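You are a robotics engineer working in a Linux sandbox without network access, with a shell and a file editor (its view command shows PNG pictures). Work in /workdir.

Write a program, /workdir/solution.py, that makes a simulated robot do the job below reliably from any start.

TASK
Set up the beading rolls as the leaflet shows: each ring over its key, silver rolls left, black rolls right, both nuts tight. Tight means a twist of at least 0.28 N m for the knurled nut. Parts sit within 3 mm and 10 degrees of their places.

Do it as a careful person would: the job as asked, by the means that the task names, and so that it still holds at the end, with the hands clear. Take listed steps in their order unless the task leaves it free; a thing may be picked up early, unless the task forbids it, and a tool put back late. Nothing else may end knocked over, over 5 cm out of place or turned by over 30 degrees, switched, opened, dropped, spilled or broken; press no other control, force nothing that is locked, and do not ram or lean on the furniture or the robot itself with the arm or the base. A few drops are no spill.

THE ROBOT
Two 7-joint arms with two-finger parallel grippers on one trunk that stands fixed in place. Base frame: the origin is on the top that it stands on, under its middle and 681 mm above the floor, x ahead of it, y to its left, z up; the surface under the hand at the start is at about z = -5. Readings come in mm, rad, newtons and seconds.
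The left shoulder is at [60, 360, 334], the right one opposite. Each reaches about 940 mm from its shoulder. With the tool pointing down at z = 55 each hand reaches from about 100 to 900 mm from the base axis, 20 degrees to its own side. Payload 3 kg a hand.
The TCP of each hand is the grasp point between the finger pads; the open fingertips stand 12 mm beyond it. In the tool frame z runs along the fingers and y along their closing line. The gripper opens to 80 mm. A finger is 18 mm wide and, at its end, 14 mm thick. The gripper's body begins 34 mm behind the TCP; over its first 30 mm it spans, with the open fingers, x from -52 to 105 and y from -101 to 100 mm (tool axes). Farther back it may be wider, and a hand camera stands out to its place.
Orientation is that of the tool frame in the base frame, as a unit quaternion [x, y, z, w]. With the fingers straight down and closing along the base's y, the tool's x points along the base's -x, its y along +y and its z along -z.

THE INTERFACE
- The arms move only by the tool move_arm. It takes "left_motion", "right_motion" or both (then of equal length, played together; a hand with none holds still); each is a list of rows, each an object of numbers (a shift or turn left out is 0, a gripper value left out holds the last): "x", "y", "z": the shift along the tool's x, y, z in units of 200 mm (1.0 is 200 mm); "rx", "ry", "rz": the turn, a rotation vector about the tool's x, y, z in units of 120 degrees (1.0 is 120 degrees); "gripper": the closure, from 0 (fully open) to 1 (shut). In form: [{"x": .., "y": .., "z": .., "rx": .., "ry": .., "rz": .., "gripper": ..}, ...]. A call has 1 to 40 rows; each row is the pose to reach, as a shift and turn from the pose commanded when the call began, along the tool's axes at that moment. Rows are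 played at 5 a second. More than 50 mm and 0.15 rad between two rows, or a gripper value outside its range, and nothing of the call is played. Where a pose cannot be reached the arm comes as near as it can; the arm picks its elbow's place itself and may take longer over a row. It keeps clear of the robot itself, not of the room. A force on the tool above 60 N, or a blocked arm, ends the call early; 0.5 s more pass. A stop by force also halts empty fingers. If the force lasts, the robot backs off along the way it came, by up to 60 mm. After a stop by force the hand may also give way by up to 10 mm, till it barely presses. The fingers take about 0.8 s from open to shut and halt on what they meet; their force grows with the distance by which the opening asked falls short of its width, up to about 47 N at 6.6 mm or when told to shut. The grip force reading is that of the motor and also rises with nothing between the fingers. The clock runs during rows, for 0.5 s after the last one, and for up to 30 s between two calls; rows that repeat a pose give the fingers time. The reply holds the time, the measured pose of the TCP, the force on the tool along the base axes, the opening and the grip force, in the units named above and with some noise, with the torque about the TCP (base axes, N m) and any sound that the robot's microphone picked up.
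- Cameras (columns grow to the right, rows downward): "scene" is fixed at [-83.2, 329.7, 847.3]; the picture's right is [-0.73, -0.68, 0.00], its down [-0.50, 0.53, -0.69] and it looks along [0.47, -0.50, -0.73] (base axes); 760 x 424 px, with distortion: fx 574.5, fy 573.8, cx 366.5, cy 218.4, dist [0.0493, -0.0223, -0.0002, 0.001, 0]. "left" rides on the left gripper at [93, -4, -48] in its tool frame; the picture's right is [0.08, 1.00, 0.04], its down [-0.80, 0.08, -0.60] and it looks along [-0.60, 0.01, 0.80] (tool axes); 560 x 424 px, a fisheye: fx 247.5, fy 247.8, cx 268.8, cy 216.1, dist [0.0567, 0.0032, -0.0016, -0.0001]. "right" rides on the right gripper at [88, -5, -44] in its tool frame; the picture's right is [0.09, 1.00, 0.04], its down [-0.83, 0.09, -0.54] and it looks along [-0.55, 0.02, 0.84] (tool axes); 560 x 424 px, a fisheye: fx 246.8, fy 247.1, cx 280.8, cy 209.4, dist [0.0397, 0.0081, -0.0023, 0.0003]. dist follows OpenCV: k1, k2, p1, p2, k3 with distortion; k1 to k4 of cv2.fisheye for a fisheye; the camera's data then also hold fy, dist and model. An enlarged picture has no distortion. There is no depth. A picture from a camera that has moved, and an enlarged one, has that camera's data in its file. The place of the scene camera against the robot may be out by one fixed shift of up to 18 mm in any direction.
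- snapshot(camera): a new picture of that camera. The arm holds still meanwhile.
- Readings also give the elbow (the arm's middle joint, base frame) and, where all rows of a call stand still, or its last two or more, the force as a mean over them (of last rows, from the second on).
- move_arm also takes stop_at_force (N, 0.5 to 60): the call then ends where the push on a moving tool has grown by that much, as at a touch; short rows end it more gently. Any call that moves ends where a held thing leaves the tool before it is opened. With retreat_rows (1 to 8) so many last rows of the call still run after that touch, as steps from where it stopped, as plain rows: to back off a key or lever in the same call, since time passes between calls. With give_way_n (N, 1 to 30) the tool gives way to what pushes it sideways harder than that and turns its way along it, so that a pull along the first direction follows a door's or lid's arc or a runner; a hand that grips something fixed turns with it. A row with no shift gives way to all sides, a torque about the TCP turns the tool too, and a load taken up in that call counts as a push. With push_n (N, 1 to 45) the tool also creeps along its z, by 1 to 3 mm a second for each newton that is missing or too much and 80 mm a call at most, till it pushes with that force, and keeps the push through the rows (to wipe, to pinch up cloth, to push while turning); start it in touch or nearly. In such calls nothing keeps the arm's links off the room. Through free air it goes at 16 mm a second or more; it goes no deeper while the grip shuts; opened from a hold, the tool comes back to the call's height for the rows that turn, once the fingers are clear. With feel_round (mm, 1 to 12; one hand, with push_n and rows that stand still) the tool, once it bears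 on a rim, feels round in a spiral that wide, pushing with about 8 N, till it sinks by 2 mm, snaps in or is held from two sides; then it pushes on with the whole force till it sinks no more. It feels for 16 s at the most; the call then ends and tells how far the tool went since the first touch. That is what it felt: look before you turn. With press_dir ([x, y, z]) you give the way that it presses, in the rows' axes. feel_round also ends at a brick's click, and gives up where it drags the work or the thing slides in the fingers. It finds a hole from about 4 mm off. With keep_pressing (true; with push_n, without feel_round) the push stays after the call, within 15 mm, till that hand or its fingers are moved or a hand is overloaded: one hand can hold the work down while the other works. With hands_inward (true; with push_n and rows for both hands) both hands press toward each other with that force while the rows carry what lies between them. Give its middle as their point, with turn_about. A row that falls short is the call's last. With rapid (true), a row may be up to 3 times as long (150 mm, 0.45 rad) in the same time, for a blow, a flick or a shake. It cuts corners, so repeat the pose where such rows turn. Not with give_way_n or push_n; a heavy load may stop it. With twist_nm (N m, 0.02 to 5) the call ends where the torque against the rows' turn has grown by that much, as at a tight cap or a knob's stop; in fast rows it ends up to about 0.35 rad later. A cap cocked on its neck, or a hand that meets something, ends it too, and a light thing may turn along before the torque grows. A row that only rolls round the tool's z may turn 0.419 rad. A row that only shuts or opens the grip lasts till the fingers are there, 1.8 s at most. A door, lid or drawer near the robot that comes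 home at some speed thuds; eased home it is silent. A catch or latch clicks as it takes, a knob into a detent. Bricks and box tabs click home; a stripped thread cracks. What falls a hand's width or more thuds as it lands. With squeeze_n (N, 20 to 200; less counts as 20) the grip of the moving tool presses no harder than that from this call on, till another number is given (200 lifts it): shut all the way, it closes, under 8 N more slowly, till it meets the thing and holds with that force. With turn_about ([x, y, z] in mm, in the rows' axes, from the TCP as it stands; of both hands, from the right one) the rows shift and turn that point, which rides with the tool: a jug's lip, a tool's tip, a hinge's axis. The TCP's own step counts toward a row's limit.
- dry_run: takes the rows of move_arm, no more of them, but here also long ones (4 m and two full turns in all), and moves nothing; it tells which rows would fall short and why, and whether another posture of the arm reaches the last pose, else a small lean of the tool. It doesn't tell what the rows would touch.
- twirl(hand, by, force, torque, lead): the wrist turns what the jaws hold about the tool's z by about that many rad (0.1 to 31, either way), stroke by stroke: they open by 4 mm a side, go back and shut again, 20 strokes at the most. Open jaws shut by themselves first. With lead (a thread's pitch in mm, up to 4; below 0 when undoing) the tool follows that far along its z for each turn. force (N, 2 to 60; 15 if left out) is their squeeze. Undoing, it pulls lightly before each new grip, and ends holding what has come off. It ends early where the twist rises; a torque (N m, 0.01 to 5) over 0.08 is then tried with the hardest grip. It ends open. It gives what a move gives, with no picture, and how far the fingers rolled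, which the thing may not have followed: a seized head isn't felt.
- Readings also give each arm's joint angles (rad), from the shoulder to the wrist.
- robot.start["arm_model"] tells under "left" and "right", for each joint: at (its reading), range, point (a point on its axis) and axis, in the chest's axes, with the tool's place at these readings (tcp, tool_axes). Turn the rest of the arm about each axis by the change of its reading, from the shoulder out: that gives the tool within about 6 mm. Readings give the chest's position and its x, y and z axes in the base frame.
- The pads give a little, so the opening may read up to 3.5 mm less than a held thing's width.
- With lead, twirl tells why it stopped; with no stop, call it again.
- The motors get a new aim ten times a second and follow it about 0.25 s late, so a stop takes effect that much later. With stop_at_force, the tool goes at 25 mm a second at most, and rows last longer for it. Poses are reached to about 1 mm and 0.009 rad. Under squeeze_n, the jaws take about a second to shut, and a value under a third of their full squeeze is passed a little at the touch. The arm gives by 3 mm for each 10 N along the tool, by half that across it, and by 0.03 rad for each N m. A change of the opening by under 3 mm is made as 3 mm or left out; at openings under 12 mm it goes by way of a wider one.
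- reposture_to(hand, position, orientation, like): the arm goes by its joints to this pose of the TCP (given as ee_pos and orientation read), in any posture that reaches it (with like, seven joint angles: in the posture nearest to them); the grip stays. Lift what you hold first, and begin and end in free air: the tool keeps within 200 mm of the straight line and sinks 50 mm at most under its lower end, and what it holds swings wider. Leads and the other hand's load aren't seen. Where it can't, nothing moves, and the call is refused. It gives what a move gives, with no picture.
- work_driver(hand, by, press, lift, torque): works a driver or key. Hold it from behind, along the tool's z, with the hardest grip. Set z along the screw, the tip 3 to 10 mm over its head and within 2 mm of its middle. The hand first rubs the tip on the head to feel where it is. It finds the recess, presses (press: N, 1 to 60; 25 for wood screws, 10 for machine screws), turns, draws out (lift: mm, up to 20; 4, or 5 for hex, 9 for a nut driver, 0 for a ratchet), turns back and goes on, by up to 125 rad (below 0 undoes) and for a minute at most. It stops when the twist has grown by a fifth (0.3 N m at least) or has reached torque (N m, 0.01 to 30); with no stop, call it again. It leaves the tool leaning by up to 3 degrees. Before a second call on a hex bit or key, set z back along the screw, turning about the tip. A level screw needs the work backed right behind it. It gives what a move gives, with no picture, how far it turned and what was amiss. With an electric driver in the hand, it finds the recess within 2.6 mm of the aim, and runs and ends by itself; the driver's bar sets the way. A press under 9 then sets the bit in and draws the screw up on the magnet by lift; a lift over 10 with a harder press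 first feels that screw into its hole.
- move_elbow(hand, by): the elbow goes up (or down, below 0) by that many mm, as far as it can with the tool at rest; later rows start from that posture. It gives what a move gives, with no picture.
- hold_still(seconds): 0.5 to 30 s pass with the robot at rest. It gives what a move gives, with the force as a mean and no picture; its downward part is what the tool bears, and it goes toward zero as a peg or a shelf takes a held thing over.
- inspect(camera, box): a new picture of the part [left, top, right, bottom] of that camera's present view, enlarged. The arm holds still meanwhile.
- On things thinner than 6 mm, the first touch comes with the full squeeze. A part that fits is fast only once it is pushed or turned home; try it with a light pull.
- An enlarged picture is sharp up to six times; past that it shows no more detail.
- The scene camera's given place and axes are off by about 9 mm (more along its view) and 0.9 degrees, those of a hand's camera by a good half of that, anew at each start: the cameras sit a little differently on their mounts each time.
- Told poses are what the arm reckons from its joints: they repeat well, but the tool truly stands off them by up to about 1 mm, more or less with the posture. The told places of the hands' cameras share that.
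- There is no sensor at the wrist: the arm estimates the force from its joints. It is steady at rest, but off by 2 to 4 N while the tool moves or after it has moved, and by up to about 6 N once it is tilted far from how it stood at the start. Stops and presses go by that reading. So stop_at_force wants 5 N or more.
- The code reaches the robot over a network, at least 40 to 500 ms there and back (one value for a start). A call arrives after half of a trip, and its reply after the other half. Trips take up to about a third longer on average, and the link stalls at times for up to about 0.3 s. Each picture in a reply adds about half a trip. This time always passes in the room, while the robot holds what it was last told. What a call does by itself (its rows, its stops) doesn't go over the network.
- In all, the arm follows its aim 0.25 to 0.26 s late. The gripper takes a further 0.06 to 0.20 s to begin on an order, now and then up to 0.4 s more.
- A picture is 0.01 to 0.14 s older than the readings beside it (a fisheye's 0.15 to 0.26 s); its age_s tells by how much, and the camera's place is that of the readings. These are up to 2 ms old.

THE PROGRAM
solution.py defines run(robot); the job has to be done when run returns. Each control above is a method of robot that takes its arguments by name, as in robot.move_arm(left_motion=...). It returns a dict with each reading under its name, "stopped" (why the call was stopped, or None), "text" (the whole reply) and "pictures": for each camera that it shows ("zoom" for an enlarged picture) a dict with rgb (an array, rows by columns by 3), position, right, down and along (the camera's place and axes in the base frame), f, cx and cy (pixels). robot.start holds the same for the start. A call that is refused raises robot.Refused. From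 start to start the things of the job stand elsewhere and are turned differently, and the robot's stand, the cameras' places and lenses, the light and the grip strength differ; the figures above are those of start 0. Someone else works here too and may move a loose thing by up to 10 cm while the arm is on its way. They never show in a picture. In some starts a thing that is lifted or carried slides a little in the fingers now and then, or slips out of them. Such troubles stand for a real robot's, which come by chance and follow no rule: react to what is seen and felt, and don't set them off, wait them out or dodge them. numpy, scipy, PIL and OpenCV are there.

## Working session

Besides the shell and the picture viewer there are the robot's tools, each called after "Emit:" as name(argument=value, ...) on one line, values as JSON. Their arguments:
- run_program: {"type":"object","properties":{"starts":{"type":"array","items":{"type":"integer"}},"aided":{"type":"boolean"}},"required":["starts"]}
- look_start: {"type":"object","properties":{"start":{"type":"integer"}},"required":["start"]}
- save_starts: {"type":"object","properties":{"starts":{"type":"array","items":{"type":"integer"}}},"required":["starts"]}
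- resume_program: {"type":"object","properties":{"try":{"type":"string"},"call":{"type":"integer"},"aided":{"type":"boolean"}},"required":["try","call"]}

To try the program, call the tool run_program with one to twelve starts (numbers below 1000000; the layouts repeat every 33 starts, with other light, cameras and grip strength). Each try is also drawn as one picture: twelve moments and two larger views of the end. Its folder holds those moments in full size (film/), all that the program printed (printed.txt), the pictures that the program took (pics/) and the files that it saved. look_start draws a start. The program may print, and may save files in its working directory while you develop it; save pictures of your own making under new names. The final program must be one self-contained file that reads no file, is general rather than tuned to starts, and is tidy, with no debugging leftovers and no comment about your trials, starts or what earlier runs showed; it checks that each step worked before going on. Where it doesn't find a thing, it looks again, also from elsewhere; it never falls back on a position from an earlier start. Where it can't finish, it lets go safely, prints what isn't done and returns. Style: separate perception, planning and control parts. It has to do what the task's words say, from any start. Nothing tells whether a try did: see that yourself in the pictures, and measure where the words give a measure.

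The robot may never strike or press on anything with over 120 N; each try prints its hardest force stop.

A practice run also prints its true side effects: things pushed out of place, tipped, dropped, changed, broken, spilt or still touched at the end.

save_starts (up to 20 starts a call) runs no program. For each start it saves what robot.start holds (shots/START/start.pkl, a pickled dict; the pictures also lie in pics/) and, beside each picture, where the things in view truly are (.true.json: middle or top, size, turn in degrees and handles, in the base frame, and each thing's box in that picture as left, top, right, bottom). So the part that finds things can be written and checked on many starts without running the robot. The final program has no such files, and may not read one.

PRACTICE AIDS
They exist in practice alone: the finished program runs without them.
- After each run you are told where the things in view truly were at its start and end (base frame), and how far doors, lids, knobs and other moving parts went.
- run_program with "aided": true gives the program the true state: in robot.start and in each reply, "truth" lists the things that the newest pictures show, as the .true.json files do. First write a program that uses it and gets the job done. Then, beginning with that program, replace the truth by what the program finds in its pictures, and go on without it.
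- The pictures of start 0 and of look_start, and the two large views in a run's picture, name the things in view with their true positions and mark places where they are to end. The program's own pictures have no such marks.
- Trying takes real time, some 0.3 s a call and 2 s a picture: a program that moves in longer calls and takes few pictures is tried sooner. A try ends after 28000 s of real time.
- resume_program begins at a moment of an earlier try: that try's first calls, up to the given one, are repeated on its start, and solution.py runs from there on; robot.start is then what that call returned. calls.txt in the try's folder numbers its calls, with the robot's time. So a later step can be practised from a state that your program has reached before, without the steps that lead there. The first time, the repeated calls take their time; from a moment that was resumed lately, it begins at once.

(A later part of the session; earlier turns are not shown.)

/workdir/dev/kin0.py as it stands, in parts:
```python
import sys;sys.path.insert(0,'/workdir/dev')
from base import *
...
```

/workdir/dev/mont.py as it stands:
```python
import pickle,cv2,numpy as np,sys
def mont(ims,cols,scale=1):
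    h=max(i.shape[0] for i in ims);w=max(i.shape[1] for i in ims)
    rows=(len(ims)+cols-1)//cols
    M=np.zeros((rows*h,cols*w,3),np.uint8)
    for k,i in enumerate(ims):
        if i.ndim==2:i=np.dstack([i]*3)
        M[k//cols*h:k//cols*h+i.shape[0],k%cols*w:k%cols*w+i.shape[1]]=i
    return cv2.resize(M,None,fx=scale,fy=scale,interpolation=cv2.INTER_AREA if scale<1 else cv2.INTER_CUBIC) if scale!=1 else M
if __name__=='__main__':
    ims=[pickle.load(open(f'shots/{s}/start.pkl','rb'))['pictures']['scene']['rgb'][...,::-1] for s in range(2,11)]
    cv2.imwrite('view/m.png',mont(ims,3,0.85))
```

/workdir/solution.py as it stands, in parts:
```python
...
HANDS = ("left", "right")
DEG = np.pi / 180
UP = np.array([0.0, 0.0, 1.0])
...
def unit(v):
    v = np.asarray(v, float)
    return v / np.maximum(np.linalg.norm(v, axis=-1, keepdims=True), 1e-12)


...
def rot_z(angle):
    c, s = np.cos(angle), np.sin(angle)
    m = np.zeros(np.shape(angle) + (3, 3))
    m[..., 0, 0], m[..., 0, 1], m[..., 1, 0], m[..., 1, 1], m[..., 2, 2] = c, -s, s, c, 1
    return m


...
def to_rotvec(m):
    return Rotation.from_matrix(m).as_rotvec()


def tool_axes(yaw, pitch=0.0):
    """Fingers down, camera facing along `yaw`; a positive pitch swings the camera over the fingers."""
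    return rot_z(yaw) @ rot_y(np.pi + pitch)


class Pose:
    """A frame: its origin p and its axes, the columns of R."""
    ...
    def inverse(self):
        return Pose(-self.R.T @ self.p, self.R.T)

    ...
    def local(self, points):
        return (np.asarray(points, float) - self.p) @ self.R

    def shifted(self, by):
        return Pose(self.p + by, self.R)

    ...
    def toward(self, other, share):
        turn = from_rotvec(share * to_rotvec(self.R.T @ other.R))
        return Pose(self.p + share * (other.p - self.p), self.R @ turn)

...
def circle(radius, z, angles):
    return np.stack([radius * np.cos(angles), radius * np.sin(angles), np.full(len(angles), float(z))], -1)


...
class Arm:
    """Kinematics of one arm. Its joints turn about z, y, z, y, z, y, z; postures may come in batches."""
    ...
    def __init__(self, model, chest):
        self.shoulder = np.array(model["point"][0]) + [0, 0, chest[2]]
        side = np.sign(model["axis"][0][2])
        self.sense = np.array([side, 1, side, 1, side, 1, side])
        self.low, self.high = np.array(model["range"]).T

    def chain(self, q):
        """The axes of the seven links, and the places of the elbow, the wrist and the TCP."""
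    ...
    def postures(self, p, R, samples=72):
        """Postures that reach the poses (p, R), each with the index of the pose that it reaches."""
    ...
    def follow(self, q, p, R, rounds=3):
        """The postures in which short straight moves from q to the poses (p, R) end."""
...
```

```bash
cd /workdir
cat > src/20_camera.py <<'E'
# ======================================================================================
# Perception: cameras
# ======================================================================================

class Lens:
    """Maps between pixels and directions in a camera's own frame (pinhole or fisheye)."""

    def __init__(self, picture):
        self.focal = np.array([picture["f"], picture.get("fy", picture["f"])], float)
        self.centre = np.array([picture["cx"], picture["cy"]], float)
        self.fisheye = np.array(picture["dist"][:4]) if picture.get("model") == "fisheye" else None
        self.size = np.array(picture["rgb"].shape[1::-1])

    def pixels(self, points):
        if self.fisheye is None:
            scale = 1 / np.maximum(points[..., 2], 1e-3)
        else:
            off_axis = np.hypot(points[..., 0], points[..., 1]) + 1e-9
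            angle = np.arctan2(off_axis, points[..., 2])
            square = np.minimum(angle, 1.5) ** 2
            scale = angle * (1 + square * np.polyval(self.fisheye[::-1], square)) / off_axis
        return points[..., :2] * scale[..., None] * self.focal + self.centre

    def covers(self, pixels, margin=0):
        return ((pixels >= margin) & (pixels <= self.size - 1 - margin)).all(-1)


def told_camera_pose(picture):
    axes = np.array([picture["right"], picture["down"], picture["along"]], float).T
    return Pose(picture["position"], Rotation.from_matrix(axes).as_matrix())


class HandCamera:
    """A hand's camera: how it is told to sit on the tool, and the correction that calibration finds."""

    def __init__(self, picture, tool):
        self.lens = Lens(picture)
        self.told_mount = tool.inverse() @ told_camera_pose(picture)
        self.correction = Pose()

    @property
    def mount(self):
        return self.told_mount @ self.correction


class View:
    """One enlarged picture of a hand's camera, with the place it was taken from."""

    def __init__(self, picture, camera, opening):
        self.rgb = np.ascontiguousarray(picture["rgb"], np.uint8)
        self.lens = Lens(picture)
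        self.camera = camera
        self.opening = opening
        self.told = told_camera_pose(picture)

    @property
    def pose(self):
        return self.told @ self.camera.correction

    @property
    def tool(self):
        return self.told @ self.camera.told_mount.inverse()

    def project(self, points):
        return self.lens.pixels(self.pose.local(points))

    def rays(self, pixels):
        flat = (np.asarray(pixels, float) - self.lens.centre) / self.lens.focal
        return unit(np.concatenate([flat, np.ones(flat.shape[:-1] + (1,))], -1)) @ self.pose.R.T

    def on_plane(self, pixels, z):
        rays, eye = self.rays(pixels), self.pose.p
        return eye + rays * ((z - eye[2]) / np.minimum(rays[..., 2], -1e-3))[..., None]

    def pixels_per_mm(self, point):
        return self.lens.focal[0] / max(self.pose.local(point)[2], 1.0)

    def sample(self, image, pixels):
        """The values of an image of this view's size at these pixels; zero outside it."""
        flat = np.clip(pixels, -5, 5000).reshape(-1, 2).astype(np.float32)
        padded = np.zeros((-(-len(flat) // 1024) * 1024, 2), np.float32)
        padded[:len(flat)] = flat
        values = cv2.remap(np.asarray(image, np.float32), padded.reshape(-1, 1024, 2), None, cv2.INTER_LINEAR)
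        return values.reshape((len(padded),) + image.shape[2:])[:len(flat)].reshape(pixels.shape[:-1] + image.shape[2:])


E
cat > src/40_planner.py <<'E'
# ======================================================================================
# Planning: room for the arms, postures and routes
# ======================================================================================

@dataclass
class Solid:
    """An upright prism from the bench up to `top`: a rectangle of half sides `half`, grown by `radius`."""
    centre: tuple
    top: float
    radius: float = 0.0
    half: tuple = (0.0, 0.0)
    yaw: float = 0.0

    def distance_in_plan(self, points):
        flat = np.abs((points[..., :2] - self.centre[:2]) @ rot_z(self.yaw)[:2, :2]) - self.half
        outside = np.maximum(flat, 0)
        return np.hypot(outside[..., 0], outside[..., 1]) + np.minimum(flat.max(-1), 0) - self.radius

    def distance(self, points):
        across, above = self.distance_in_plan(points), points[..., 2] - self.top
        return np.hypot(np.maximum(across, 0), np.maximum(above, 0)) + np.minimum(np.maximum(across, above), 0)


def pedestal_solids(shoulder):
    x, y, z = shoulder
    return [Solid((x, y), z, 60), Solid((x - 43, y), 60, 40, (75, 50)), Solid((x - 30, y), 140, 55, (38, 12))]


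MAST_SOLIDS = [Solid((0, 0), 70, 52), Solid((0, 0), 150, 42, (28, 0)), Solid((-25, 0), 900, 30, (25, 8))]

HAND_BALLS = np.array(
    [(x, y, -46, 14) for x in (-8, 8) for y in np.linspace(-90, 90, 11)]
    + [(0, y, -78, 27) for y in np.linspace(-78, 78, 7)]
    + [(0, y, -118, 26) for y in (-78, -50, 50, 78)]
    + [(-41, y, z, 18) for y in (-10, 10) for z in (-55, -70)]
    + [(92, -2, -66, 27), (62, 0, -80, 11), (44, 0, -86, 11)]
    + [(0, 0, z, 48) for z in (-128, -160, -192, -222)], float)

ARM_BALLS = [
    (0, "shoulder", [(0, 70, 0, 62), (0, -70, 0, 62), (0, -35, -80, 62)]),
    (2, "shoulder", [(0, 0, 115, 72), (0, 0, 195, 62), (40, 30, 260, 62)]),
    (3, "elbow", [(0, 55, 0, 58), (0, -55, 0, 58), (-60, -20, 65, 62), (-82, 0, 140, 60)]),
    (4, "wrist", [(0, 10, -190, 58), (0, 65, -130, 45), (0, 90, -65, 42), (0, 80, 0, 55)]),
    (5, "wrist", [(0, 0, 0, 55), (-45, 0, 0, 50)])]
NEAR_SHOULDER, NEAR_WRIST = slice(0, 4), slice(-4, None)


def finger_balls(opening):
    half = opening / 2
    return np.array([(x, s * (half + out), z, r) for s in (-1, 1) for x in (-3.5, 3.5)
                     for out, z, r in ((7, 5, 7.5), (7, -5, 7.5), (16, -17, 8), (20, -28, 8))], float)


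def place_balls(balls, p, R):
    """The middles of balls, given in a frame, for a batch of poses of that frame."""
    return p[..., None, :] + balls[:, :3] @ np.swapaxes(R, -1, -2)


class Planner:
    """Chooses postures and joint routes that keep an arm off the room, the other arm and itself."""

    TRAVEL_GAP = 25.0

    def __init__(self, arms, room, joints_of):
        self.arms = arms
        self.room = room
        self.joints_of = joints_of
        self.random = np.random.default_rng(0)

    def arm_balls(self, hand, q):
        arm = self.arms[hand]
        axes, elbow, wrist, tcp = arm.chain(q)
        origins = {"shoulder": np.broadcast_to(arm.shoulder, elbow.shape), "elbow": elbow, "wrist": wrist}
        links = [(np.array(balls) * [1, arm.sense[0], 1, 1], origins[at], axes[i]) for i, at, balls in ARM_BALLS]
        middles = np.concatenate([place_balls(*link) for link in links], -2)
        return middles, np.concatenate([link[0][:, 3] for link in links]), tcp, axes[6]

    def body_balls(self, hand, q):
        """A few large balls that hold the whole arm with its hand."""
        hand_balls = np.array([(0, 60, -65, 65), (0, -60, -65, 65), (0, 0, -25, 55), (85, 0, -66, 38),
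                               (0, 0, -140, 60), (0, 0, -215, 55)], float)
        middles, radii, tcp, axes = self.arm_balls(hand, q)
        return np.concatenate([middles, place_balls(hand_balls, tcp, axes)], -2), np.r_[radii, hand_balls[:, 3]]

    def distance_to_robot(self, hand, points):
        """The distance to the mast and to the other arm with its pedestal."""
        other = HANDS[hand == "left"]
        middles, radii = self.body_balls(other, self.joints_of(other))
        square = (points ** 2).sum(-1)[..., None] - 2 * points @ middles.T + (middles ** 2).sum(-1)
        gap = (np.sqrt(np.maximum(square, 0)) - radii).min(-1) - 15
        for solid in MAST_SOLIDS + pedestal_solids(self.arms[other].shoulder):
            gap = np.minimum(gap, solid.distance(points))
        return gap

    def distance(self, hand, points, ignore=()):
        gap = np.minimum(self.room.distance(points, ignore), self.distance_to_robot(hand, points))
        for solid in pedestal_solids(self.arms[hand].shoulder):
            gap = np.minimum(gap, solid.distance(points))
        return gap

    def tool_gap(self, hand, p, R, balls, ignore=()):
        """The room round balls that ride with the tool, for a batch of tool poses."""
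        return (self.distance(hand, place_balls(balls, p, R), ignore) - balls[:, 3]).min(-1)

    def arm_gap(self, hand, q):
        """The room round the links of an arm, and between its hand and its shoulder."""
        middles, radii, tcp, axes = self.arm_balls(hand, q)
        outer = np.minimum(self.room.distance(middles[:, 4:]), self.distance_to_robot(hand, middles[:, 4:]))
        wrist = self.distance(hand, middles[:, NEAR_WRIST]) - radii[NEAR_WRIST]
        far = np.concatenate([middles[:, NEAR_WRIST], place_balls(HAND_BALLS[22:], tcp, axes)], 1)
        far_radii = np.r_[radii[NEAR_WRIST], HAND_BALLS[22:, 3]]
        own = np.linalg.norm(far[:, :, None] - middles[:, None, NEAR_SHOULDER], axis=-1)
        own = (own - far_radii[:, None] - radii[NEAR_SHOULDER]).min((1, 2))
        return np.minimum.reduce([(outer - radii[4:]).min(-1), wrist.min(-1), own + 10])

    def gap(self, hand, q, balls):
        axes, _, _, tcp = self.arms[hand].chain(q)
        return np.minimum(self.arm_gap(hand, q), self.tool_gap(hand, tcp, axes[6], balls))

    def best_postures(self, hand, p, R, then=()):
        """For each pose the best posture from which the straight moves `then` can follow, and its cost.

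        The cost is infinite where there is none.
        """
        arm = self.arms[hand]
        best, cost = np.zeros((len(p), 7)), np.full(len(p), np.inf)
        q, index = arm.postures(p, R, samples=72 if len(p) > 20 else 240)
        if not len(q):
            return best, cost
        order = np.lexsort((arm.strain(q), index))
        q, index = q[order], index[order]
        rank = np.arange(len(q)) - np.searchsorted(index, index)
        tried = np.isin(rank, (0, 3, 7, 12, 18, 26, 36)) if len(p) > 20 else rank % 2 == 0
        q, index = q[tried], index[tried]
        strain, gap, slack, moved = arm.strain(q), self.arm_gap(hand, q), arm.slack(q), q
        for next_p, next_R in then:
            moved = arm.follow(moved, next_p[index], next_R[index])
            missed = np.linalg.norm(arm.chain(moved)[3] - next_p[index], axis=-1) > 1
            strain, gap = np.maximum(strain, arm.strain(moved)), np.minimum(gap, self.arm_gap(hand, moved))
            slack = np.where(missed | (moved[:, 3] < 0.7), -1, np.minimum(slack, arm.slack(moved)))
        each = np.where((gap > 8) & (slack > 0.04), strain + 4 * np.exp(-np.maximum(gap, 0) / 20), np.inf)
        for i in np.argsort(-each):
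            best[index[i]], cost[index[i]] = q[i], each[i]
        return best, cost

    def route(self, hand, goal, balls):
        """Postures to go through, joints moving evenly between them, to get to `goal`; None if none are found."""
        arm, start = self.arms[hand], self.joints_of(hand)
        ends = np.array([start, goal])
        end_gaps = np.minimum(self.gap(hand, ends, balls), self.TRAVEL_GAP) - 2

        def free(a, b):
            q = np.linspace(a, b, int(np.abs(b - a)[:6].max() / 0.03 + abs(b[6] - a[6]) / 0.15) + 2)
            away = np.abs(q[:, None] - ends).max(-1)
            wanted = np.minimum((end_gaps + 40 * np.maximum(away - 0.15, 0)).min(-1), self.TRAVEL_GAP - 2)
            return all((self.gap(hand, q[part], balls) >= wanted[part]).all()
                       for part in (slice(len(q) // 2 % 6, None, 6), slice(None)))

        if free(start, goal):
            return [goal]
        ups, downs = self.lifted(arm, start, free), self.lifted(arm, goal, free)
        for i, j in sorted(itertools.product(range(len(ups)), range(len(downs))), key=sum)[1:]:
            if free(ups[i], downs[j]):
                return self.shortened(ups[:i + 1] + downs[j::-1], free)
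        way = self.search(arm, ups, downs, free)
        return way and self.shortened(way, free)

    @staticmethod
    def lifted(arm, q, free):
        """The posture q and those that follow it as the tool rises, as far as it can."""
        ladder, pose = [q], arm.pose(q)
        while pose.p[2] < 480:
            for _ in range(3):
                pose = pose.raised(25)
                q = arm.follow(q, pose.p, pose.R)
            if arm.slack(q) < 0.01 or arm.pose(q).gap(pose)[0] > 2 or not free(ladder[-1], q):
                break
            ladder.append(q)
        return ladder

    def search(self, arm, ups, downs, free):
        """Grows a random tree of postures from each end until the two can be joined."""
        trees = [[(q, i - 1) for i, q in enumerate(ladder)] for ladder in (ups, downs)]
        raised = np.array([0, -0.5, 0, 1.9, 0, 1.5, 0.0])

        def nearest(tree, q):
            return int(np.argmin([np.linalg.norm((node - q) * [2, 2, 2, 2, 1, 1, 0.5]) for node, _ in tree]))

        def branch(tree, i):
            return [] if i < 0 else branch(tree, tree[i][1]) + [tree[i][0]]

        for turn in range(500):
            grown, other = trees[turn % 2], trees[1 - turn % 2]
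            blend = self.random.dirichlet([1, 1, 1], 7).T * [ups[-1], downs[-1], raised]
            aim = np.clip(blend.sum(0) + self.random.normal(0, 0.2 + turn / 600, 7), arm.low + 0.1, arm.high - 0.1)
            parent = nearest(grown, aim)
            step = aim - grown[parent][0]
            q = grown[parent][0] + step * min(1, self.random.uniform(0.2, 1.2) / np.abs(step).max())
            if free(grown[parent][0], q):
                grown.append((q, parent))
                meet = nearest(other, q)
                if free(q, other[meet][0]):
                    way = branch(grown, len(grown) - 1) + branch(other, meet)[::-1]
                    return way[::-1] if turn % 2 else way
        return None

    @staticmethod
    def shortened(way, free):
        kept, i = [], 0
        while i < len(way) - 1:
            i = next(j for j in range(len(way) - 1, i, -1) if j == i + 1 or free(way[i], way[j]))
            kept.append(way[i])
        return kept

    def look_postures(self, hand, mount, eyes, target, balls, yaws=None):
        """Postures, best first with their costs, that put the camera at one of `eyes`, facing `target`."""
        yaws = np.arange(-180, 180, 20) * DEG if yaws is None else yaws
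        sight = mount.R @ [0, -np.sin(SIGHT_RISE), np.cos(SIGHT_RISE)]
        upright = tool_axes(np.asarray(yaws), np.arctan2(-sight[0], sight[2]))
        p, R = [], []
        for eye in eyes:
            swing = Rotation.align_vectors([unit(np.subtract(target, eye))], [-UP])[0].as_matrix()
            R.append(swing @ upright)
            p.append(eye - R[-1] @ mount.p)
        p, R = np.concatenate(p), np.concatenate(R)
        preference = np.repeat(np.arange(len(eyes)), len(yaws)) * 0.05
        roomy = self.tool_gap(hand, p, R, balls) > self.TRAVEL_GAP
        q, cost = self.best_postures(hand, p[roomy], R[roomy])
        cost += preference[roomy] + 0.25 * np.abs(q - self.joints_of(hand)).max(-1)
        return [(cost[i], q[i]) for i in np.argsort(cost) if np.isfinite(cost[i])]


E
sed -i 's/^class Lens:/SIGHT_RISE = 15 * DEG  # the middle of the view that the fingers leave free lies this far off the optical axis\n\n\nclass Lens:/' src/20_camera.py
cat > src/50_control.py <<'E'
# ======================================================================================
# Control
# ======================================================================================

class Rig:
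    """The robot's controls in terms of poses in the base frame."""

    FULL_OPENING = 80.0

    def __init__(self, robot):
        self.robot = robot
        self.readings = dict(robot.start)
        self.arms = {h: Arm(robot.start["arm_model"][h], robot.start["chest position"]) for h in HANDS}
        self.cameras = {h: HandCamera(robot.start["pictures"][h], self.pose(h)) for h in HANDS}
        self.aim = {h: self.pose(h) for h in HANDS}

    def pose(self, hand):
        axes = Rotation.from_quat(self.readings[hand + "_orientation"]).as_matrix()
        return Pose(self.readings[hand + "_ee_pos"], axes)

    def joints(self, hand):
        return np.array(self.readings[hand + "_joint angles"], float)

    def opening(self, hand):
        return float(self.readings[hand + "_gripper_width"])

    def force(self, hand):
        return np.array(self.readings[hand + "_ft_force"], float)

    def torque(self, hand):
        return np.array(self.readings[hand + "_wrist_torque"], float)

    def call(self, control, **arguments):
        reply = getattr(self.robot, control)(**arguments)
        self.readings.update(reply)
        return reply

    def rows(self, hand, poses, step, turn):
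        """Rows that lead straight from pose to pose, at most `step` mm and `turn` rad each."""
        rows, last = [], self.aim[hand]
        for pose in poses:
            distance, angle = last.gap(pose)
            count = int(max(distance / step, angle / turn) - 1e-6) + 1
            for k in range(1, count + 1):
                change = self.aim[hand].inverse() @ last.toward(pose, k / count)
                values = np.r_[change.p / 200, to_rotvec(change.R) / (120 * DEG)]
                rows.append(dict(zip(("x", "y", "z", "rx", "ry", "rz"), values.tolist())))
            last = pose
        return rows

    def move(self, hand, *poses, step=25.0, turn=0.12, **options):
        """Moves the tool straight through the poses; tells why it stopped early, or None."""
        rows = self.rows(hand, poses, step, turn)
        while len(rows) > 40:
            step, turn = step * 1.1, turn * 1.1
            rows = self.rows(hand, poses, step, turn)
        reply = self.call("move_arm", **{hand + "_motion": rows}, **options)
        strayed = reply["stopped"] or "push_n" in options or "give_way_n" in options
        self.aim[hand] = self.pose(hand) if strayed or self.pose(hand).gap(poses[-1])[0] > 12 else poses[-1]
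        return reply["stopped"]

    def can_move(self, hand, *poses):
        reply = self.robot.dry_run(**{hand + "_motion": self.rows(hand, poses, 30.0, 0.3)[:40]})
        return "fall short" not in reply["text"]

    def settle(self, hand, pose, within=0.2):
        """Moves to a pose in free air and takes out what the arm falls short by."""
        for _ in range(5):
            now = self.pose(hand)
            distance, angle = now.gap(pose)
            if distance < within and angle < within * 0.02:
                break
            self.move(hand, Pose(self.aim[hand].p + pose.p - now.p, pose.R @ now.R.T @ self.aim[hand].R))

    def hop(self, hand, q):
        """Goes to a posture with the joints moving evenly; tells why it stopped early, or None."""
        pose = self.arms[hand].pose(q)
        reply = self.call("reposture_to", hand=hand, position=pose.p.tolist(),
                          orientation=Rotation.from_matrix(pose.R).as_quat().tolist(), like=q.tolist())
        arrived = not reply["stopped"] and self.pose(hand).gap(pose)[0] < 4
        self.aim[hand] = pose if arrived else self.pose(hand)
        return None if arrived else reply["stopped"] or "the arm fell short"

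    def set_opening(self, hand, opening, **options):
        closure = float(np.clip(1 - opening / self.FULL_OPENING, 0, 1))
        self.call("move_arm", **{hand + "_motion": [{"gripper": closure}] * 2}, **options)
        return self.opening(hand)

    def rest(self, seconds=0.5):
        self.call("hold_still", seconds=seconds)

    def look(self, hand, point, radius):
        """An enlarged picture of what lies within `radius` of a point."""
        camera = self.cameras[hand]
        seen = (self.pose(hand) @ camera.mount).local(point)
        half = np.clip(camera.lens.focal[0] * np.arctan(radius / np.linalg.norm(seen)), 30, 165)
        middle = np.clip(camera.lens.pixels(seen), half, camera.lens.size - half)
        box = np.r_[middle - half, middle + half].round().astype(int).tolist()
        return View(self.robot.inspect(camera=hand, box=box)["pictures"]["zoom"], camera, self.opening(hand))


E
cat > src/95_dev.py <<'E'
import pickle as _pk, time as _time, traceback as _tb
np.set_printoptions(precision=2, suppress=True, linewidth=200)
_LOG = None
_REC = None
def log(*a):
    global _LOG
    if _REC is None:
        if globals().get('VERBOSE'): print(*a)
        return
    if _LOG is None: _LOG = open('log.txt', 'w')
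    print(f'[{_REC.n} t{_REC.t:.0f}]', *[round(float(x), 2) if isinstance(x, (float, np.floating)) else x for x in a], file=_LOG, flush=True)
class Recorder:
    def __init__(s, robot):
        global _REC
        s._r = robot; s.start = robot.start; s.Refused = robot.Refused; s.n = 0; s.t = 0; s.truth = robot.start.get('truth')
        s.f = open('rec.pkl', 'wb'); s.dump('start', {}, robot.start); _REC = s
    def dump(s, name, kw, r):
        r = dict(r); r['pictures'] = {c: {k: (v if k != 'rgb' else cv2.imencode('.png', v)[1]) for k, v in p.items()} for c, p in r.get('pictures', {}).items()}
        _pk.dump((s.n, name, kw, r), s.f); s.f.flush()
    def __getattr__(s, name):
        def f(**kw):
            s.n += 1
            try: r = getattr(s._r, name)(**kw)
            except s.Refused as e:
                log('REFUSED', name, e); s.dump(name, kw, {'refused': str(e)}); raise
            s.t = r.get('t', s.t); s.truth = r.get('truth', s.truth); s.dump(name, kw, r)
            extra = {k: v for k, v in r.items() if not k.startswith(('left_', 'right_', 'chest', 'head', 'left joints', 'right joints')) and k not in ('t', 'text', 'pictures', 'truth') and v}
            if extra and name != 'inspect': log('   ', name, extra)
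            return r
        return f
if 'run' in globals():
    _run = run
    def run(robot):
        t = _time.time(); _run(Recorder(robot)); log('real', _time.time() - t, 'cpu', _time.process_time())
E
cat > dev/build.py <<'E'
import glob,sys
def source(final=False,extra=None):
    out=''
    for f in sorted(glob.glob('/workdir/src/*.py')):
        if final and f.endswith('_dev.py'): continue
        for l in open(f):
            if final and l.rstrip().endswith('#dev'): continue
            out+=l
    if extra: out+='\n'+open(extra).read()
    return out.rstrip()+'\n'
if __name__=='__main__':
    a=sys.argv[1] if len(sys.argv)>1 else None
    s=source(a=='final',a if a and a!='final' else None);compile(s,'solution.py','exec')
    open('/workdir/solution.py','w').write(s);print('built',s.count('\n'),'lines')
E
cat > dev/lib.py <<'E'
import sys,glob,pickle,json,os
sys.path.insert(0,'/workdir/dev')
from build import source
from mont import mont
open('/tmp/sol_src.py','w').write(source())
exec(compile(source(),'/tmp/sol_src.py','exec'))
def records(run,pics=True):
    if not os.path.isdir(str(run)): run=sorted(glob.glob(f'/workdir/runs/{run}*'))[-1]
    f=open(run+'/rec.pkl','rb')
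    while True:
        try: n,name,kw,r=pickle.load(f)
        except Exception: return
        if pics is True or n==0 or (pics and n in pics):
            for p in r.get('pictures',{}).values(): p['rgb']=cv2.imdecode(p['rgb'],1)
        yield n,name,kw,r
class _R: pass
def load(run,pics=True):
    """rig and views {call number: View}"""
    views={}
    for n,name,kw,r in records(run,pics):
        if name=='start': R=_R();R.start=r;rig=Rig(R)
        elif name=='inspect' and 'refused' not in r and kw['camera']!='scene' and (pics is True or n in pics):
            v=View(r['pictures']['zoom'],rig.cameras[kw['camera']],rig.opening(kw['camera']));v.hand=kw['camera'];v.n=n;v.truth=r.get('truth');v.q={h:rig.joints(h) for h in HANDS};views[n]=v
        else: rig.readings.update(r)
    return rig,views
def truth(s):
    T={}
    for ss in (s%33,s%33+33):
      for f in glob.glob(f'/workdir/shots/{ss}/pics/000_*.true.json'):
        for t in json.load(open(f))['things']: T[(t['name'],tuple(t['centre']))]=t
    return list(T.values())
def save(ims,cols=3,scale=1,name='m'):
    cv2.imwrite(f'/workdir/view/{name}.png',mont([np.ascontiguousarray(i[...,::-1]) if i.ndim==3 else i for i in ims],cols,scale))
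def tag(im,t):
    im=im.copy();cv2.putText(im,str(t),(3,18),0,.7,(255,255,0),2);return im
def dots(im,px,c=(255,0,0),r=1):
    for u in np.reshape(px,(-1,2)):
        if np.abs(u).max()<3000: cv2.circle(im,(int(round(u[0]*16)),int(round(u[1]*16))),int(r*16),c,-1,cv2.LINE_AA,4)
    return im
E
mkdir -p exp; cat > exp/survey.py <<'E'
class Room0:
    def __init__(s): s.solids=[Solid((400,0),305,0,(270,2000)),Solid((400,-1590),2000,0,(2000,1000)),Solid((1730,0),2000,0,(1000,2000))]
    def distance(s,P,ignore=()): return np.minimum.reduce([x.distance(P) for x in s.solids]+[P[...,2]-200])
PARK=np.array([0,-0.6,0,1.6,0,1.7,0.])
def run(robot):
    robot=Recorder(robot);rig=Rig(robot);room=Room0();pl=Planner(rig.arms,room,rig.joints)
    balls=np.r_[HAND_BALLS,finger_balls(80)]
    def go(h,q):
        way=pl.route(h,q,balls)
        if not way: log('no route');return False
        try:
            for w in way:
                if rig.hop(h,w): log('stopped');return False
        except robot.Refused: return False
        return True
    def look(h,eyes,target,yaws=None):
        for c,q in pl.look_postures(h,rig.cameras[h].mount,np.array(eyes,float),target,balls,yaws)[:3]:
            if go(h,q): log('look',h,eyes[0],c,q);return True
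        log('cannot look',h,eyes[0]);return False
    for h in HANDS: rig.move(h,rig.pose(h).shifted([-30,0,100]),step=45)
    go('right',PARK)
    views=[]
    for h,s in(('left',1),('right',-1)):
        for eye,t in [((480,380,520),(480,400,0)),((300,400,520),(240,430,0)),((480,110,520),(470,120,0)),((200,120,520),(190,130,0))]+([((330,450,560),(300,720,0))] if s<0 else []):
            eye=np.array(eye)*[1,s,1];t=np.array(t)*[1,s,1]
            if look(h,[eye,eye+[40,0,20]],t):
                views.append(rig.look(h,t,360));robot.snapshot(camera=h)
        if h=='left': go(h,PARK)
    X,Y=np.meshgrid(np.arange(100,600,3.),np.arange(-700,300,3.),indexing='ij');P=np.stack([X,Y,X*0+12],-1)
    a=0;n=0
    for v in views:
        c=v.rgb.astype(float);m=(c[...,2]>1.25*c[...,1]+3)&(c[...,2]>1.35*c[...,0])
        px=v.project(P);a=a+v.sample(m,px);n=n+v.lens.covers(px)
    D=ndimage.uniform_filter(a/np.maximum(n,1),(42,64));i=np.unravel_index(D.argmax(),D.shape);B=P[i];log('base',B,D.max())
    room.solids[0]=Solid((400,0),190,0,(270,2000));room.solids+=[Solid((B[0]+400,0),305,0,(200,2000)),Solid((400,B[1]+1250),305,0,(270,1000)),Solid((400,B[1]-1250),305,0,(270,1000))]
    for h in('right','left'):
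        T=B+[0,0,55]
        for az,el,yaw in [(180,32,0),(110,25,-70),(250,25,70),(0,18,140 if h=='right' else -140),(180,8,None)]:
            eyes=[T+d*np.array([np.sin(e*DEG)*np.cos((az+da)*DEG),np.sin(e*DEG)*np.sin((az+da)*DEG),np.cos(e*DEG)]) for d in(290,350) for e in(el,el*.6) for da in(0,-25,25)]
            if look(h,eyes,T,None if yaw is None else (yaw+np.arange(-30,31,15))*DEG): rig.look(h,T,125)
        if h=='left':
            L=np.array([B[0]+270,B[1]+30,120])
            if look(h,[L+[-260,dy,260] for dy in(0,60,120)],L): rig.look(h,L,230);rig.look(h,L+[20,30,40],110)
        go(h,PARK)
E
python3 dev/build.py exp/survey.py
```

```text
built 695 lines
```

Emit:
run_program(starts=[2,8,28,1], aided=true)

```text
start 2: the program ran to its end; ended at 62 s after 56 calls; force stops 0; side effects: none; picture: runs/009_start2/film.png
truly, at the start (base frame, mm): long spacer middle [412.0, -183.0, 11.0], turned -89.0 degrees; triple ridged roll middle [367.0, -249.0, 11.0], turned -152.0 degrees; short spacer middle [266.0, -300.0, 7.0], turned -80.0 degrees; twin ridged roll middle [417.0, 69.0, 13.0], turned -130.0 degrees; brass bush middle [301.0, 128.0, 7.0], turned 128.0 degrees; long spacer middle [467.0, 209.0, 11.0], turned 119.0 degrees; triple grooved roll middle [478.0, 141.0, 11.0], turned 113.0 degrees; short spacer middle [129.0, -68.0, 7.0], turned -30.0 degrees; twin grooved roll middle [178.0, -193.0, 13.0], turned -50.0 degrees; brass bush middle [235.0, -517.0, 7.0], turned -130.0 degrees; steady bridge middle [413.0, -463.0, 7.0], turned -144.0 degrees; rim guide middle [308.0, 207.0, 13.0], turned -65.0 degrees; knurled nut middle [244.0, -441.0, 8.0], turned -149.0 degrees; knurled nut middle [422.0, -327.0, 8.0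], turned 41.0 degrees; leaflet middle [575.0, -119.0, 119.0], turned -89.0 degrees; deionised water jug middle [603.0, -548.0, 127.0], turned 121.0 degrees
truly, at the end (base frame, mm): long spacer middle [412.0, -183.0, 11.0], turned -89.0 degrees; triple ridged roll middle [367.0, -249.0, 11.0], turned -152.0 degrees; short spacer middle [266.0, -300.0, 7.0], turned -80.0 degrees; twin ridged roll middle [417.0, 69.0, 13.0], turned -130.0 degrees; brass bush middle [301.0, 128.0, 7.0], turned 128.0 degrees; long spacer middle [467.0, 209.0, 11.0], turned 119.0 degrees; triple grooved roll middle [478.0, 141.0, 11.0], turned 113.0 degrees; short spacer middle [129.0, -68.0, 7.0], turned -30.0 degrees; twin grooved roll middle [178.0, -193.0, 13.0], turned -50.0 degrees; brass bush middle [235.0, -517.0, 7.0], turned -130.0 degrees; steady bridge middle [413.0, -463.0, 7.0], turned -144.0 degrees; rim guide middle [308.0, 207.0, 13.0], turned -65.0 degrees; knurled nut middle [244.0, -441.0, 8.0], turned -149.0 degrees; knurled nut middle [422.0, -327.0, 8.0], turned 41.0 degrees

start 8: the program ran to its end; ended at 63 s after 53 calls; force stops 0; side effects: none; picture: runs/009_start8/film.png
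truly, at the start (base frame, mm): long spacer middle [309.0, -264.0, 12.0], turned -78.0 degrees; triple ridged roll middle [227.0, -284.0, 12.0], turned 6.0 degrees; short spacer middle [288.0, -606.0, 7.0], turned -32.0 degrees; twin ridged roll middle [162.0, -650.0, 14.0], turned 71.0 degrees; brass bush middle [371.0, -146.0, 7.0], turned -19.0 degrees; long spacer middle [445.0, -402.0, 12.0], turned 64.0 degrees; triple grooved roll middle [258.0, -125.0, 12.0], turned 5.0 degrees; short spacer middle [557.0, -120.0, 7.0], turned -72.0 degrees; twin grooved roll middle [260.0, -704.0, 14.0], turned 95.0 degrees; brass bush middle [474.0, -841.0, 7.0], turned -41.0 degrees; steady bridge middle [185.0, -813.0, 7.0], turned 146.0 degrees; rim guide middle [159.0, -192.0, 13.0], turned -179.0 degrees; knurled nut middle [458.0, -159.0, 8.0], turned 22.0 degrees; knurled nut middle [397.0, -645.0, 8.0], turned 61.0 degrees; leaflet middle [620.0, -441.0, 127.0], turned -88.0 degrees; cup lid middle [462.0, 147.0, 12.0], turned 138.0 degrees
truly, at the end (base frame, mm): long spacer middle [309.0, -264.0, 12.0], turned -78.0 degrees; triple ridged roll middle [227.0, -284.0, 12.0], turned 6.0 degrees; short spacer middle [288.0, -606.0, 7.0], turned -32.0 degrees; twin ridged roll middle [162.0, -650.0, 14.0], turned 71.0 degrees; brass bush middle [371.0, -146.0, 7.0], turned -19.0 degrees; long spacer middle [445.0, -402.0, 12.0], turned 64.0 degrees; triple grooved roll middle [258.0, -125.0, 12.0], turned 5.0 degrees; short spacer middle [557.0, -120.0, 7.0], turned -72.0 degrees; twin grooved roll middle [260.0, -704.0, 14.0], turned 95.0 degrees; brass bush middle [474.0, -841.0, 7.0], turned -41.0 degrees; steady bridge middle [185.0, -813.0, 7.0], turned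 146.0 degrees; rim guide middle [159.0, -192.0, 13.0], turned -179.0 degrees; knurled nut middle [458.0, -159.0, 8.0], turned 22.0 degrees; knurled nut middle [397.0, -645.0, 8.0], turned 61.0 degrees

start 28: the program ran to its end; ended at 80 s after 56 calls; force stops 0; side effects: none; picture: runs/009_start28/film.png
truly, at the start (base frame, mm): long spacer middle [405.0, -224.0, 7.0], turned -93.0 degrees; triple ridged roll middle [235.0, -393.0, 7.0], turned 93.0 degrees; short spacer middle [374.0, -71.0, 3.0], turned -34.0 degrees; twin ridged roll middle [378.0, 113.0, 9.0], turned 92.0 degrees; brass bush middle [147.0, -14.0, 3.0], turned 57.0 degrees; long spacer middle [427.0, 277.0, 7.0], turned 9.0 degrees; triple grooved roll middle [358.0, 24.0, 7.0], turned -92.0 degrees; short spacer middle [251.0, -128.0, 3.0], turned -71.0 degrees; twin grooved roll middle [331.0, 208.0, 9.0], turned -123.0 degrees; brass bush middle [272.0, -217.0, 3.0], turned -5.0 degrees; steady bridge middle [131.0, -206.0, 3.0], turned 156.0 degrees; rim guide middle [16.0, 127.0, 9.0], turned -89.0 degrees; knurled nut middle [222.0, 222.0, 4.0], turned 16.0 degrees; knurled nut middle [478.0, -311.0, 4.0], turned 15.0 degrees; deionised water jug middle [572.0, 392.0, 126.0], turned 20.0 degrees; plastic cup middle [484.0, -470.0, 44.0], turned 158.0 degrees
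truly, at the end (base frame, mm): long spacer middle [405.0, -224.0, 7.0], turned -93.0 degrees; triple ridged roll middle [235.0, -393.0, 7.0], turned 93.0 degrees; short spacer middle [374.0, -71.0, 3.0], turned -34.0 degrees; twin ridged roll middle [378.0, 113.0, 9.0], turned 92.0 degrees; brass bush middle [147.0, -14.0, 3.0], turned 57.0 degrees; long spacer middle [427.0, 277.0, 7.0], turned 9.0 degrees; triple grooved roll middle [358.0, 24.0, 7.0], turned -92.0 degrees; short spacer middle [251.0, -128.0, 3.0], turned -71.0 degrees; twin grooved roll middle [331.0, 208.0, 9.0], turned -123.0 degrees; brass bush middle [272.0, -217.0, 3.0], turned -5.0 degrees; steady bridge middle [131.0, -206.0, 3.0], turned 156.0 degrees; rim guide middle [16.0, 127.0, 9.0], turned -89.0 degrees; knurled nut middle [222.0, 222.0, 4.0], turned 16.0 degrees; knurled nut middle [478.0, -311.0, 4.0], turned 15.0 degrees

start 1: the program ran to its end; ended at 76 s after 56 calls; force stops 0; side effects: none; picture: runs/009_start1/film.png
truly, at the start (base frame, mm): long spacer middle [174.0, 33.0, 11.0], turned -126.0 degrees; triple ridged roll middle [389.0, -437.0, 11.0], turned 152.0 degrees; short spacer middle [323.0, 94.0, 6.0], turned 168.0 degrees; twin ridged roll middle [323.0, -23.0, 14.0], turned 74.0 degrees; brass bush middle [497.0, -595.0, 6.0], turned 126.0 degrees; long spacer middle [171.0, -461.0, 11.0], turned -155.0 degrees; triple grooved roll middle [487.0, 28.0, 11.0], turned 39.0 degrees; short spacer middle [172.0, -322.0, 6.0], turned -23.0 degrees; twin grooved roll middle [275.0, -490.0, 14.0], turned -43.0 degrees; brass bush middle [249.0, -43.0, 6.0], turned -24.0 degrees; steady bridge middle [417.0, -663.0, 6.0], turned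 -1.0 degrees; rim guide middle [425.0, 195.0, 14.0], turned -172.0 degrees; knurled nut middle [366.0, -510.0, 7.0], turned 97.0 degrees; leaflet middle [566.0, -244.0, 143.0], turned -76.0 degrees
truly, at the end (base frame, mm): long spacer middle [174.0, 33.0, 11.0], turned -126.0 degrees; triple ridged roll middle [389.0, -437.0, 11.0], turned 152.0 degrees; short spacer middle [323.0, 94.0, 6.0], turned 168.0 degrees; twin ridged roll middle [323.0, -23.0, 14.0], turned 74.0 degrees; brass bush middle [497.0, -595.0, 6.0], turned 126.0 degrees; long spacer middle [171.0, -461.0, 11.0], turned -155.0 degrees; triple grooved roll middle [487.0, 28.0, 11.0], turned 39.0 degrees; short spacer middle [172.0, -322.0, 6.0], turned -23.0 degrees; twin grooved roll middle [275.0, -490.0, 14.0], turned -43.0 degrees; brass bush middle [249.0, -43.0, 6.0], turned -24.0 degrees; steady bridge middle [417.0, -663.0, 6.0], turned -1.0 degrees; rim guide middle [425.0, 195.0, 14.0], turned -172.0 degrees; knurled nut middle [120.0, -113.0, 7.0], turned 76.0 degrees; knurled nut middle [366.0, -510.0, 7.0], turned 97.0 degrees
```

```bash
cd /workdir; ls runs; cat runs/*_start8/log.txt; df -h . | tail -1; du -sh runs/*_start8
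```

```text
002_start1
004_start2
005_start2
006_start2
007_start2
008_start2
009_start1
009_start2
009_start28
009_start8
[4 t7] look left [480 380 520] 0.18 [-0.25 -0.17  0.    1.92  0.18  1.6   0.79]
[7 t9] look left [300 400 520] 0.11 [-0.18 -0.57 -0.09  2.27 -0.    1.81  0.46]
[10 t12] look left [480 110 520] 0.24 [0.26 0.17 0.2  1.5  0.09 1.77 0.46]
[13 t14] look left [200 120 520] 0.26 [ 0.68 -0.4   0.05  2.1   0.18  1.81  0.38]
[17 t19] look right [ 480 -380  520] 0.25 [ 0.33  0.03 -0.36  1.71 -0.04  1.81 -0.02]
[20 t22] look right [ 300 -400  520] 0.15 [-0.17 -0.48  0.08  2.25 -0.07  1.88 -0.1 ]
[23 t25] look right [ 480 -110  520] 0.25 [ 0.48  0.27  0.13  1.39 -0.08  1.91 -0.1 ]
[26 t28] look right [ 200 -120  520] 0.28 [ 0.51 -0.33  0.28  2.05  0.17  1.9   0.06]
[29 t30] look right [ 330 -450  560] 0.23 [-0.13 -0.41  0.05  2.12 -0.44  1.86 -0.03]
[31 t30] base [ 328. -454.   12.] 0.93
[33 t34] look right [ 174.32 -454.    312.93] 1.12 [-0.23 -0.97 -0.09  2.81 -0.1   1.36 -0.26]
[35 t37] look right [ 286.08 -338.83  329.83] 0.41 [-0.14 -0.39  0.11  2.6  -0.14  1.27  0.79]
[37 t40] look right [ 286.08 -569.17  329.83] 0.82 [-0.25 -0.4  -0.02  2.58 -0.11  1.28 -0.97]
[39 t42] look right [ 417.61 -454.    342.81] 0.54 [ 0.06 -0.57  0.01  2.76 -0.39  1.17 -1.71]
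[41 t45] look right [ 287.64 -454.    354.18] 0.57 [-0.15 -0.52 -0.1   2.67 -0.11  1.25 -0.18]
[44 t52] look left [ 174.32 -454.    312.93] 1.15 [ 1.05  0.71  0.26  1.24 -0.13  0.93  1.77]
[46 t55] look left [ 286.08 -338.83  329.83] 0.73 [1.11 0.96 0.18 0.75 0.01 1.28 0.46]
[47 t55] cannot look left [ 286.08 -569.17  329.83]
[47 t55] cannot look left [ 417.61 -454.    342.81]
[48 t57] look left [ 287.64 -454.    354.18] 1.13 [ 1.2   0.9  -0.09  0.85  0.29  1.21  1.75]
[50 t60] look left [ 338. -424.  380.] 0.46 [ 1.09  0.45  0.01  1.5  -0.37  0.7   1.27]
/dev/vda        252G  1.7G   80G   2% /
30M	runs/009_start8
```

```bash
cd /workdir; python3 - <<'E'
exec(open('dev/lib.py').read())
rig,V=load('009_start28')
save([tag(v.rgb,n) for n,v in V.items()],6,.58)
E
```

```text
(no output)
```

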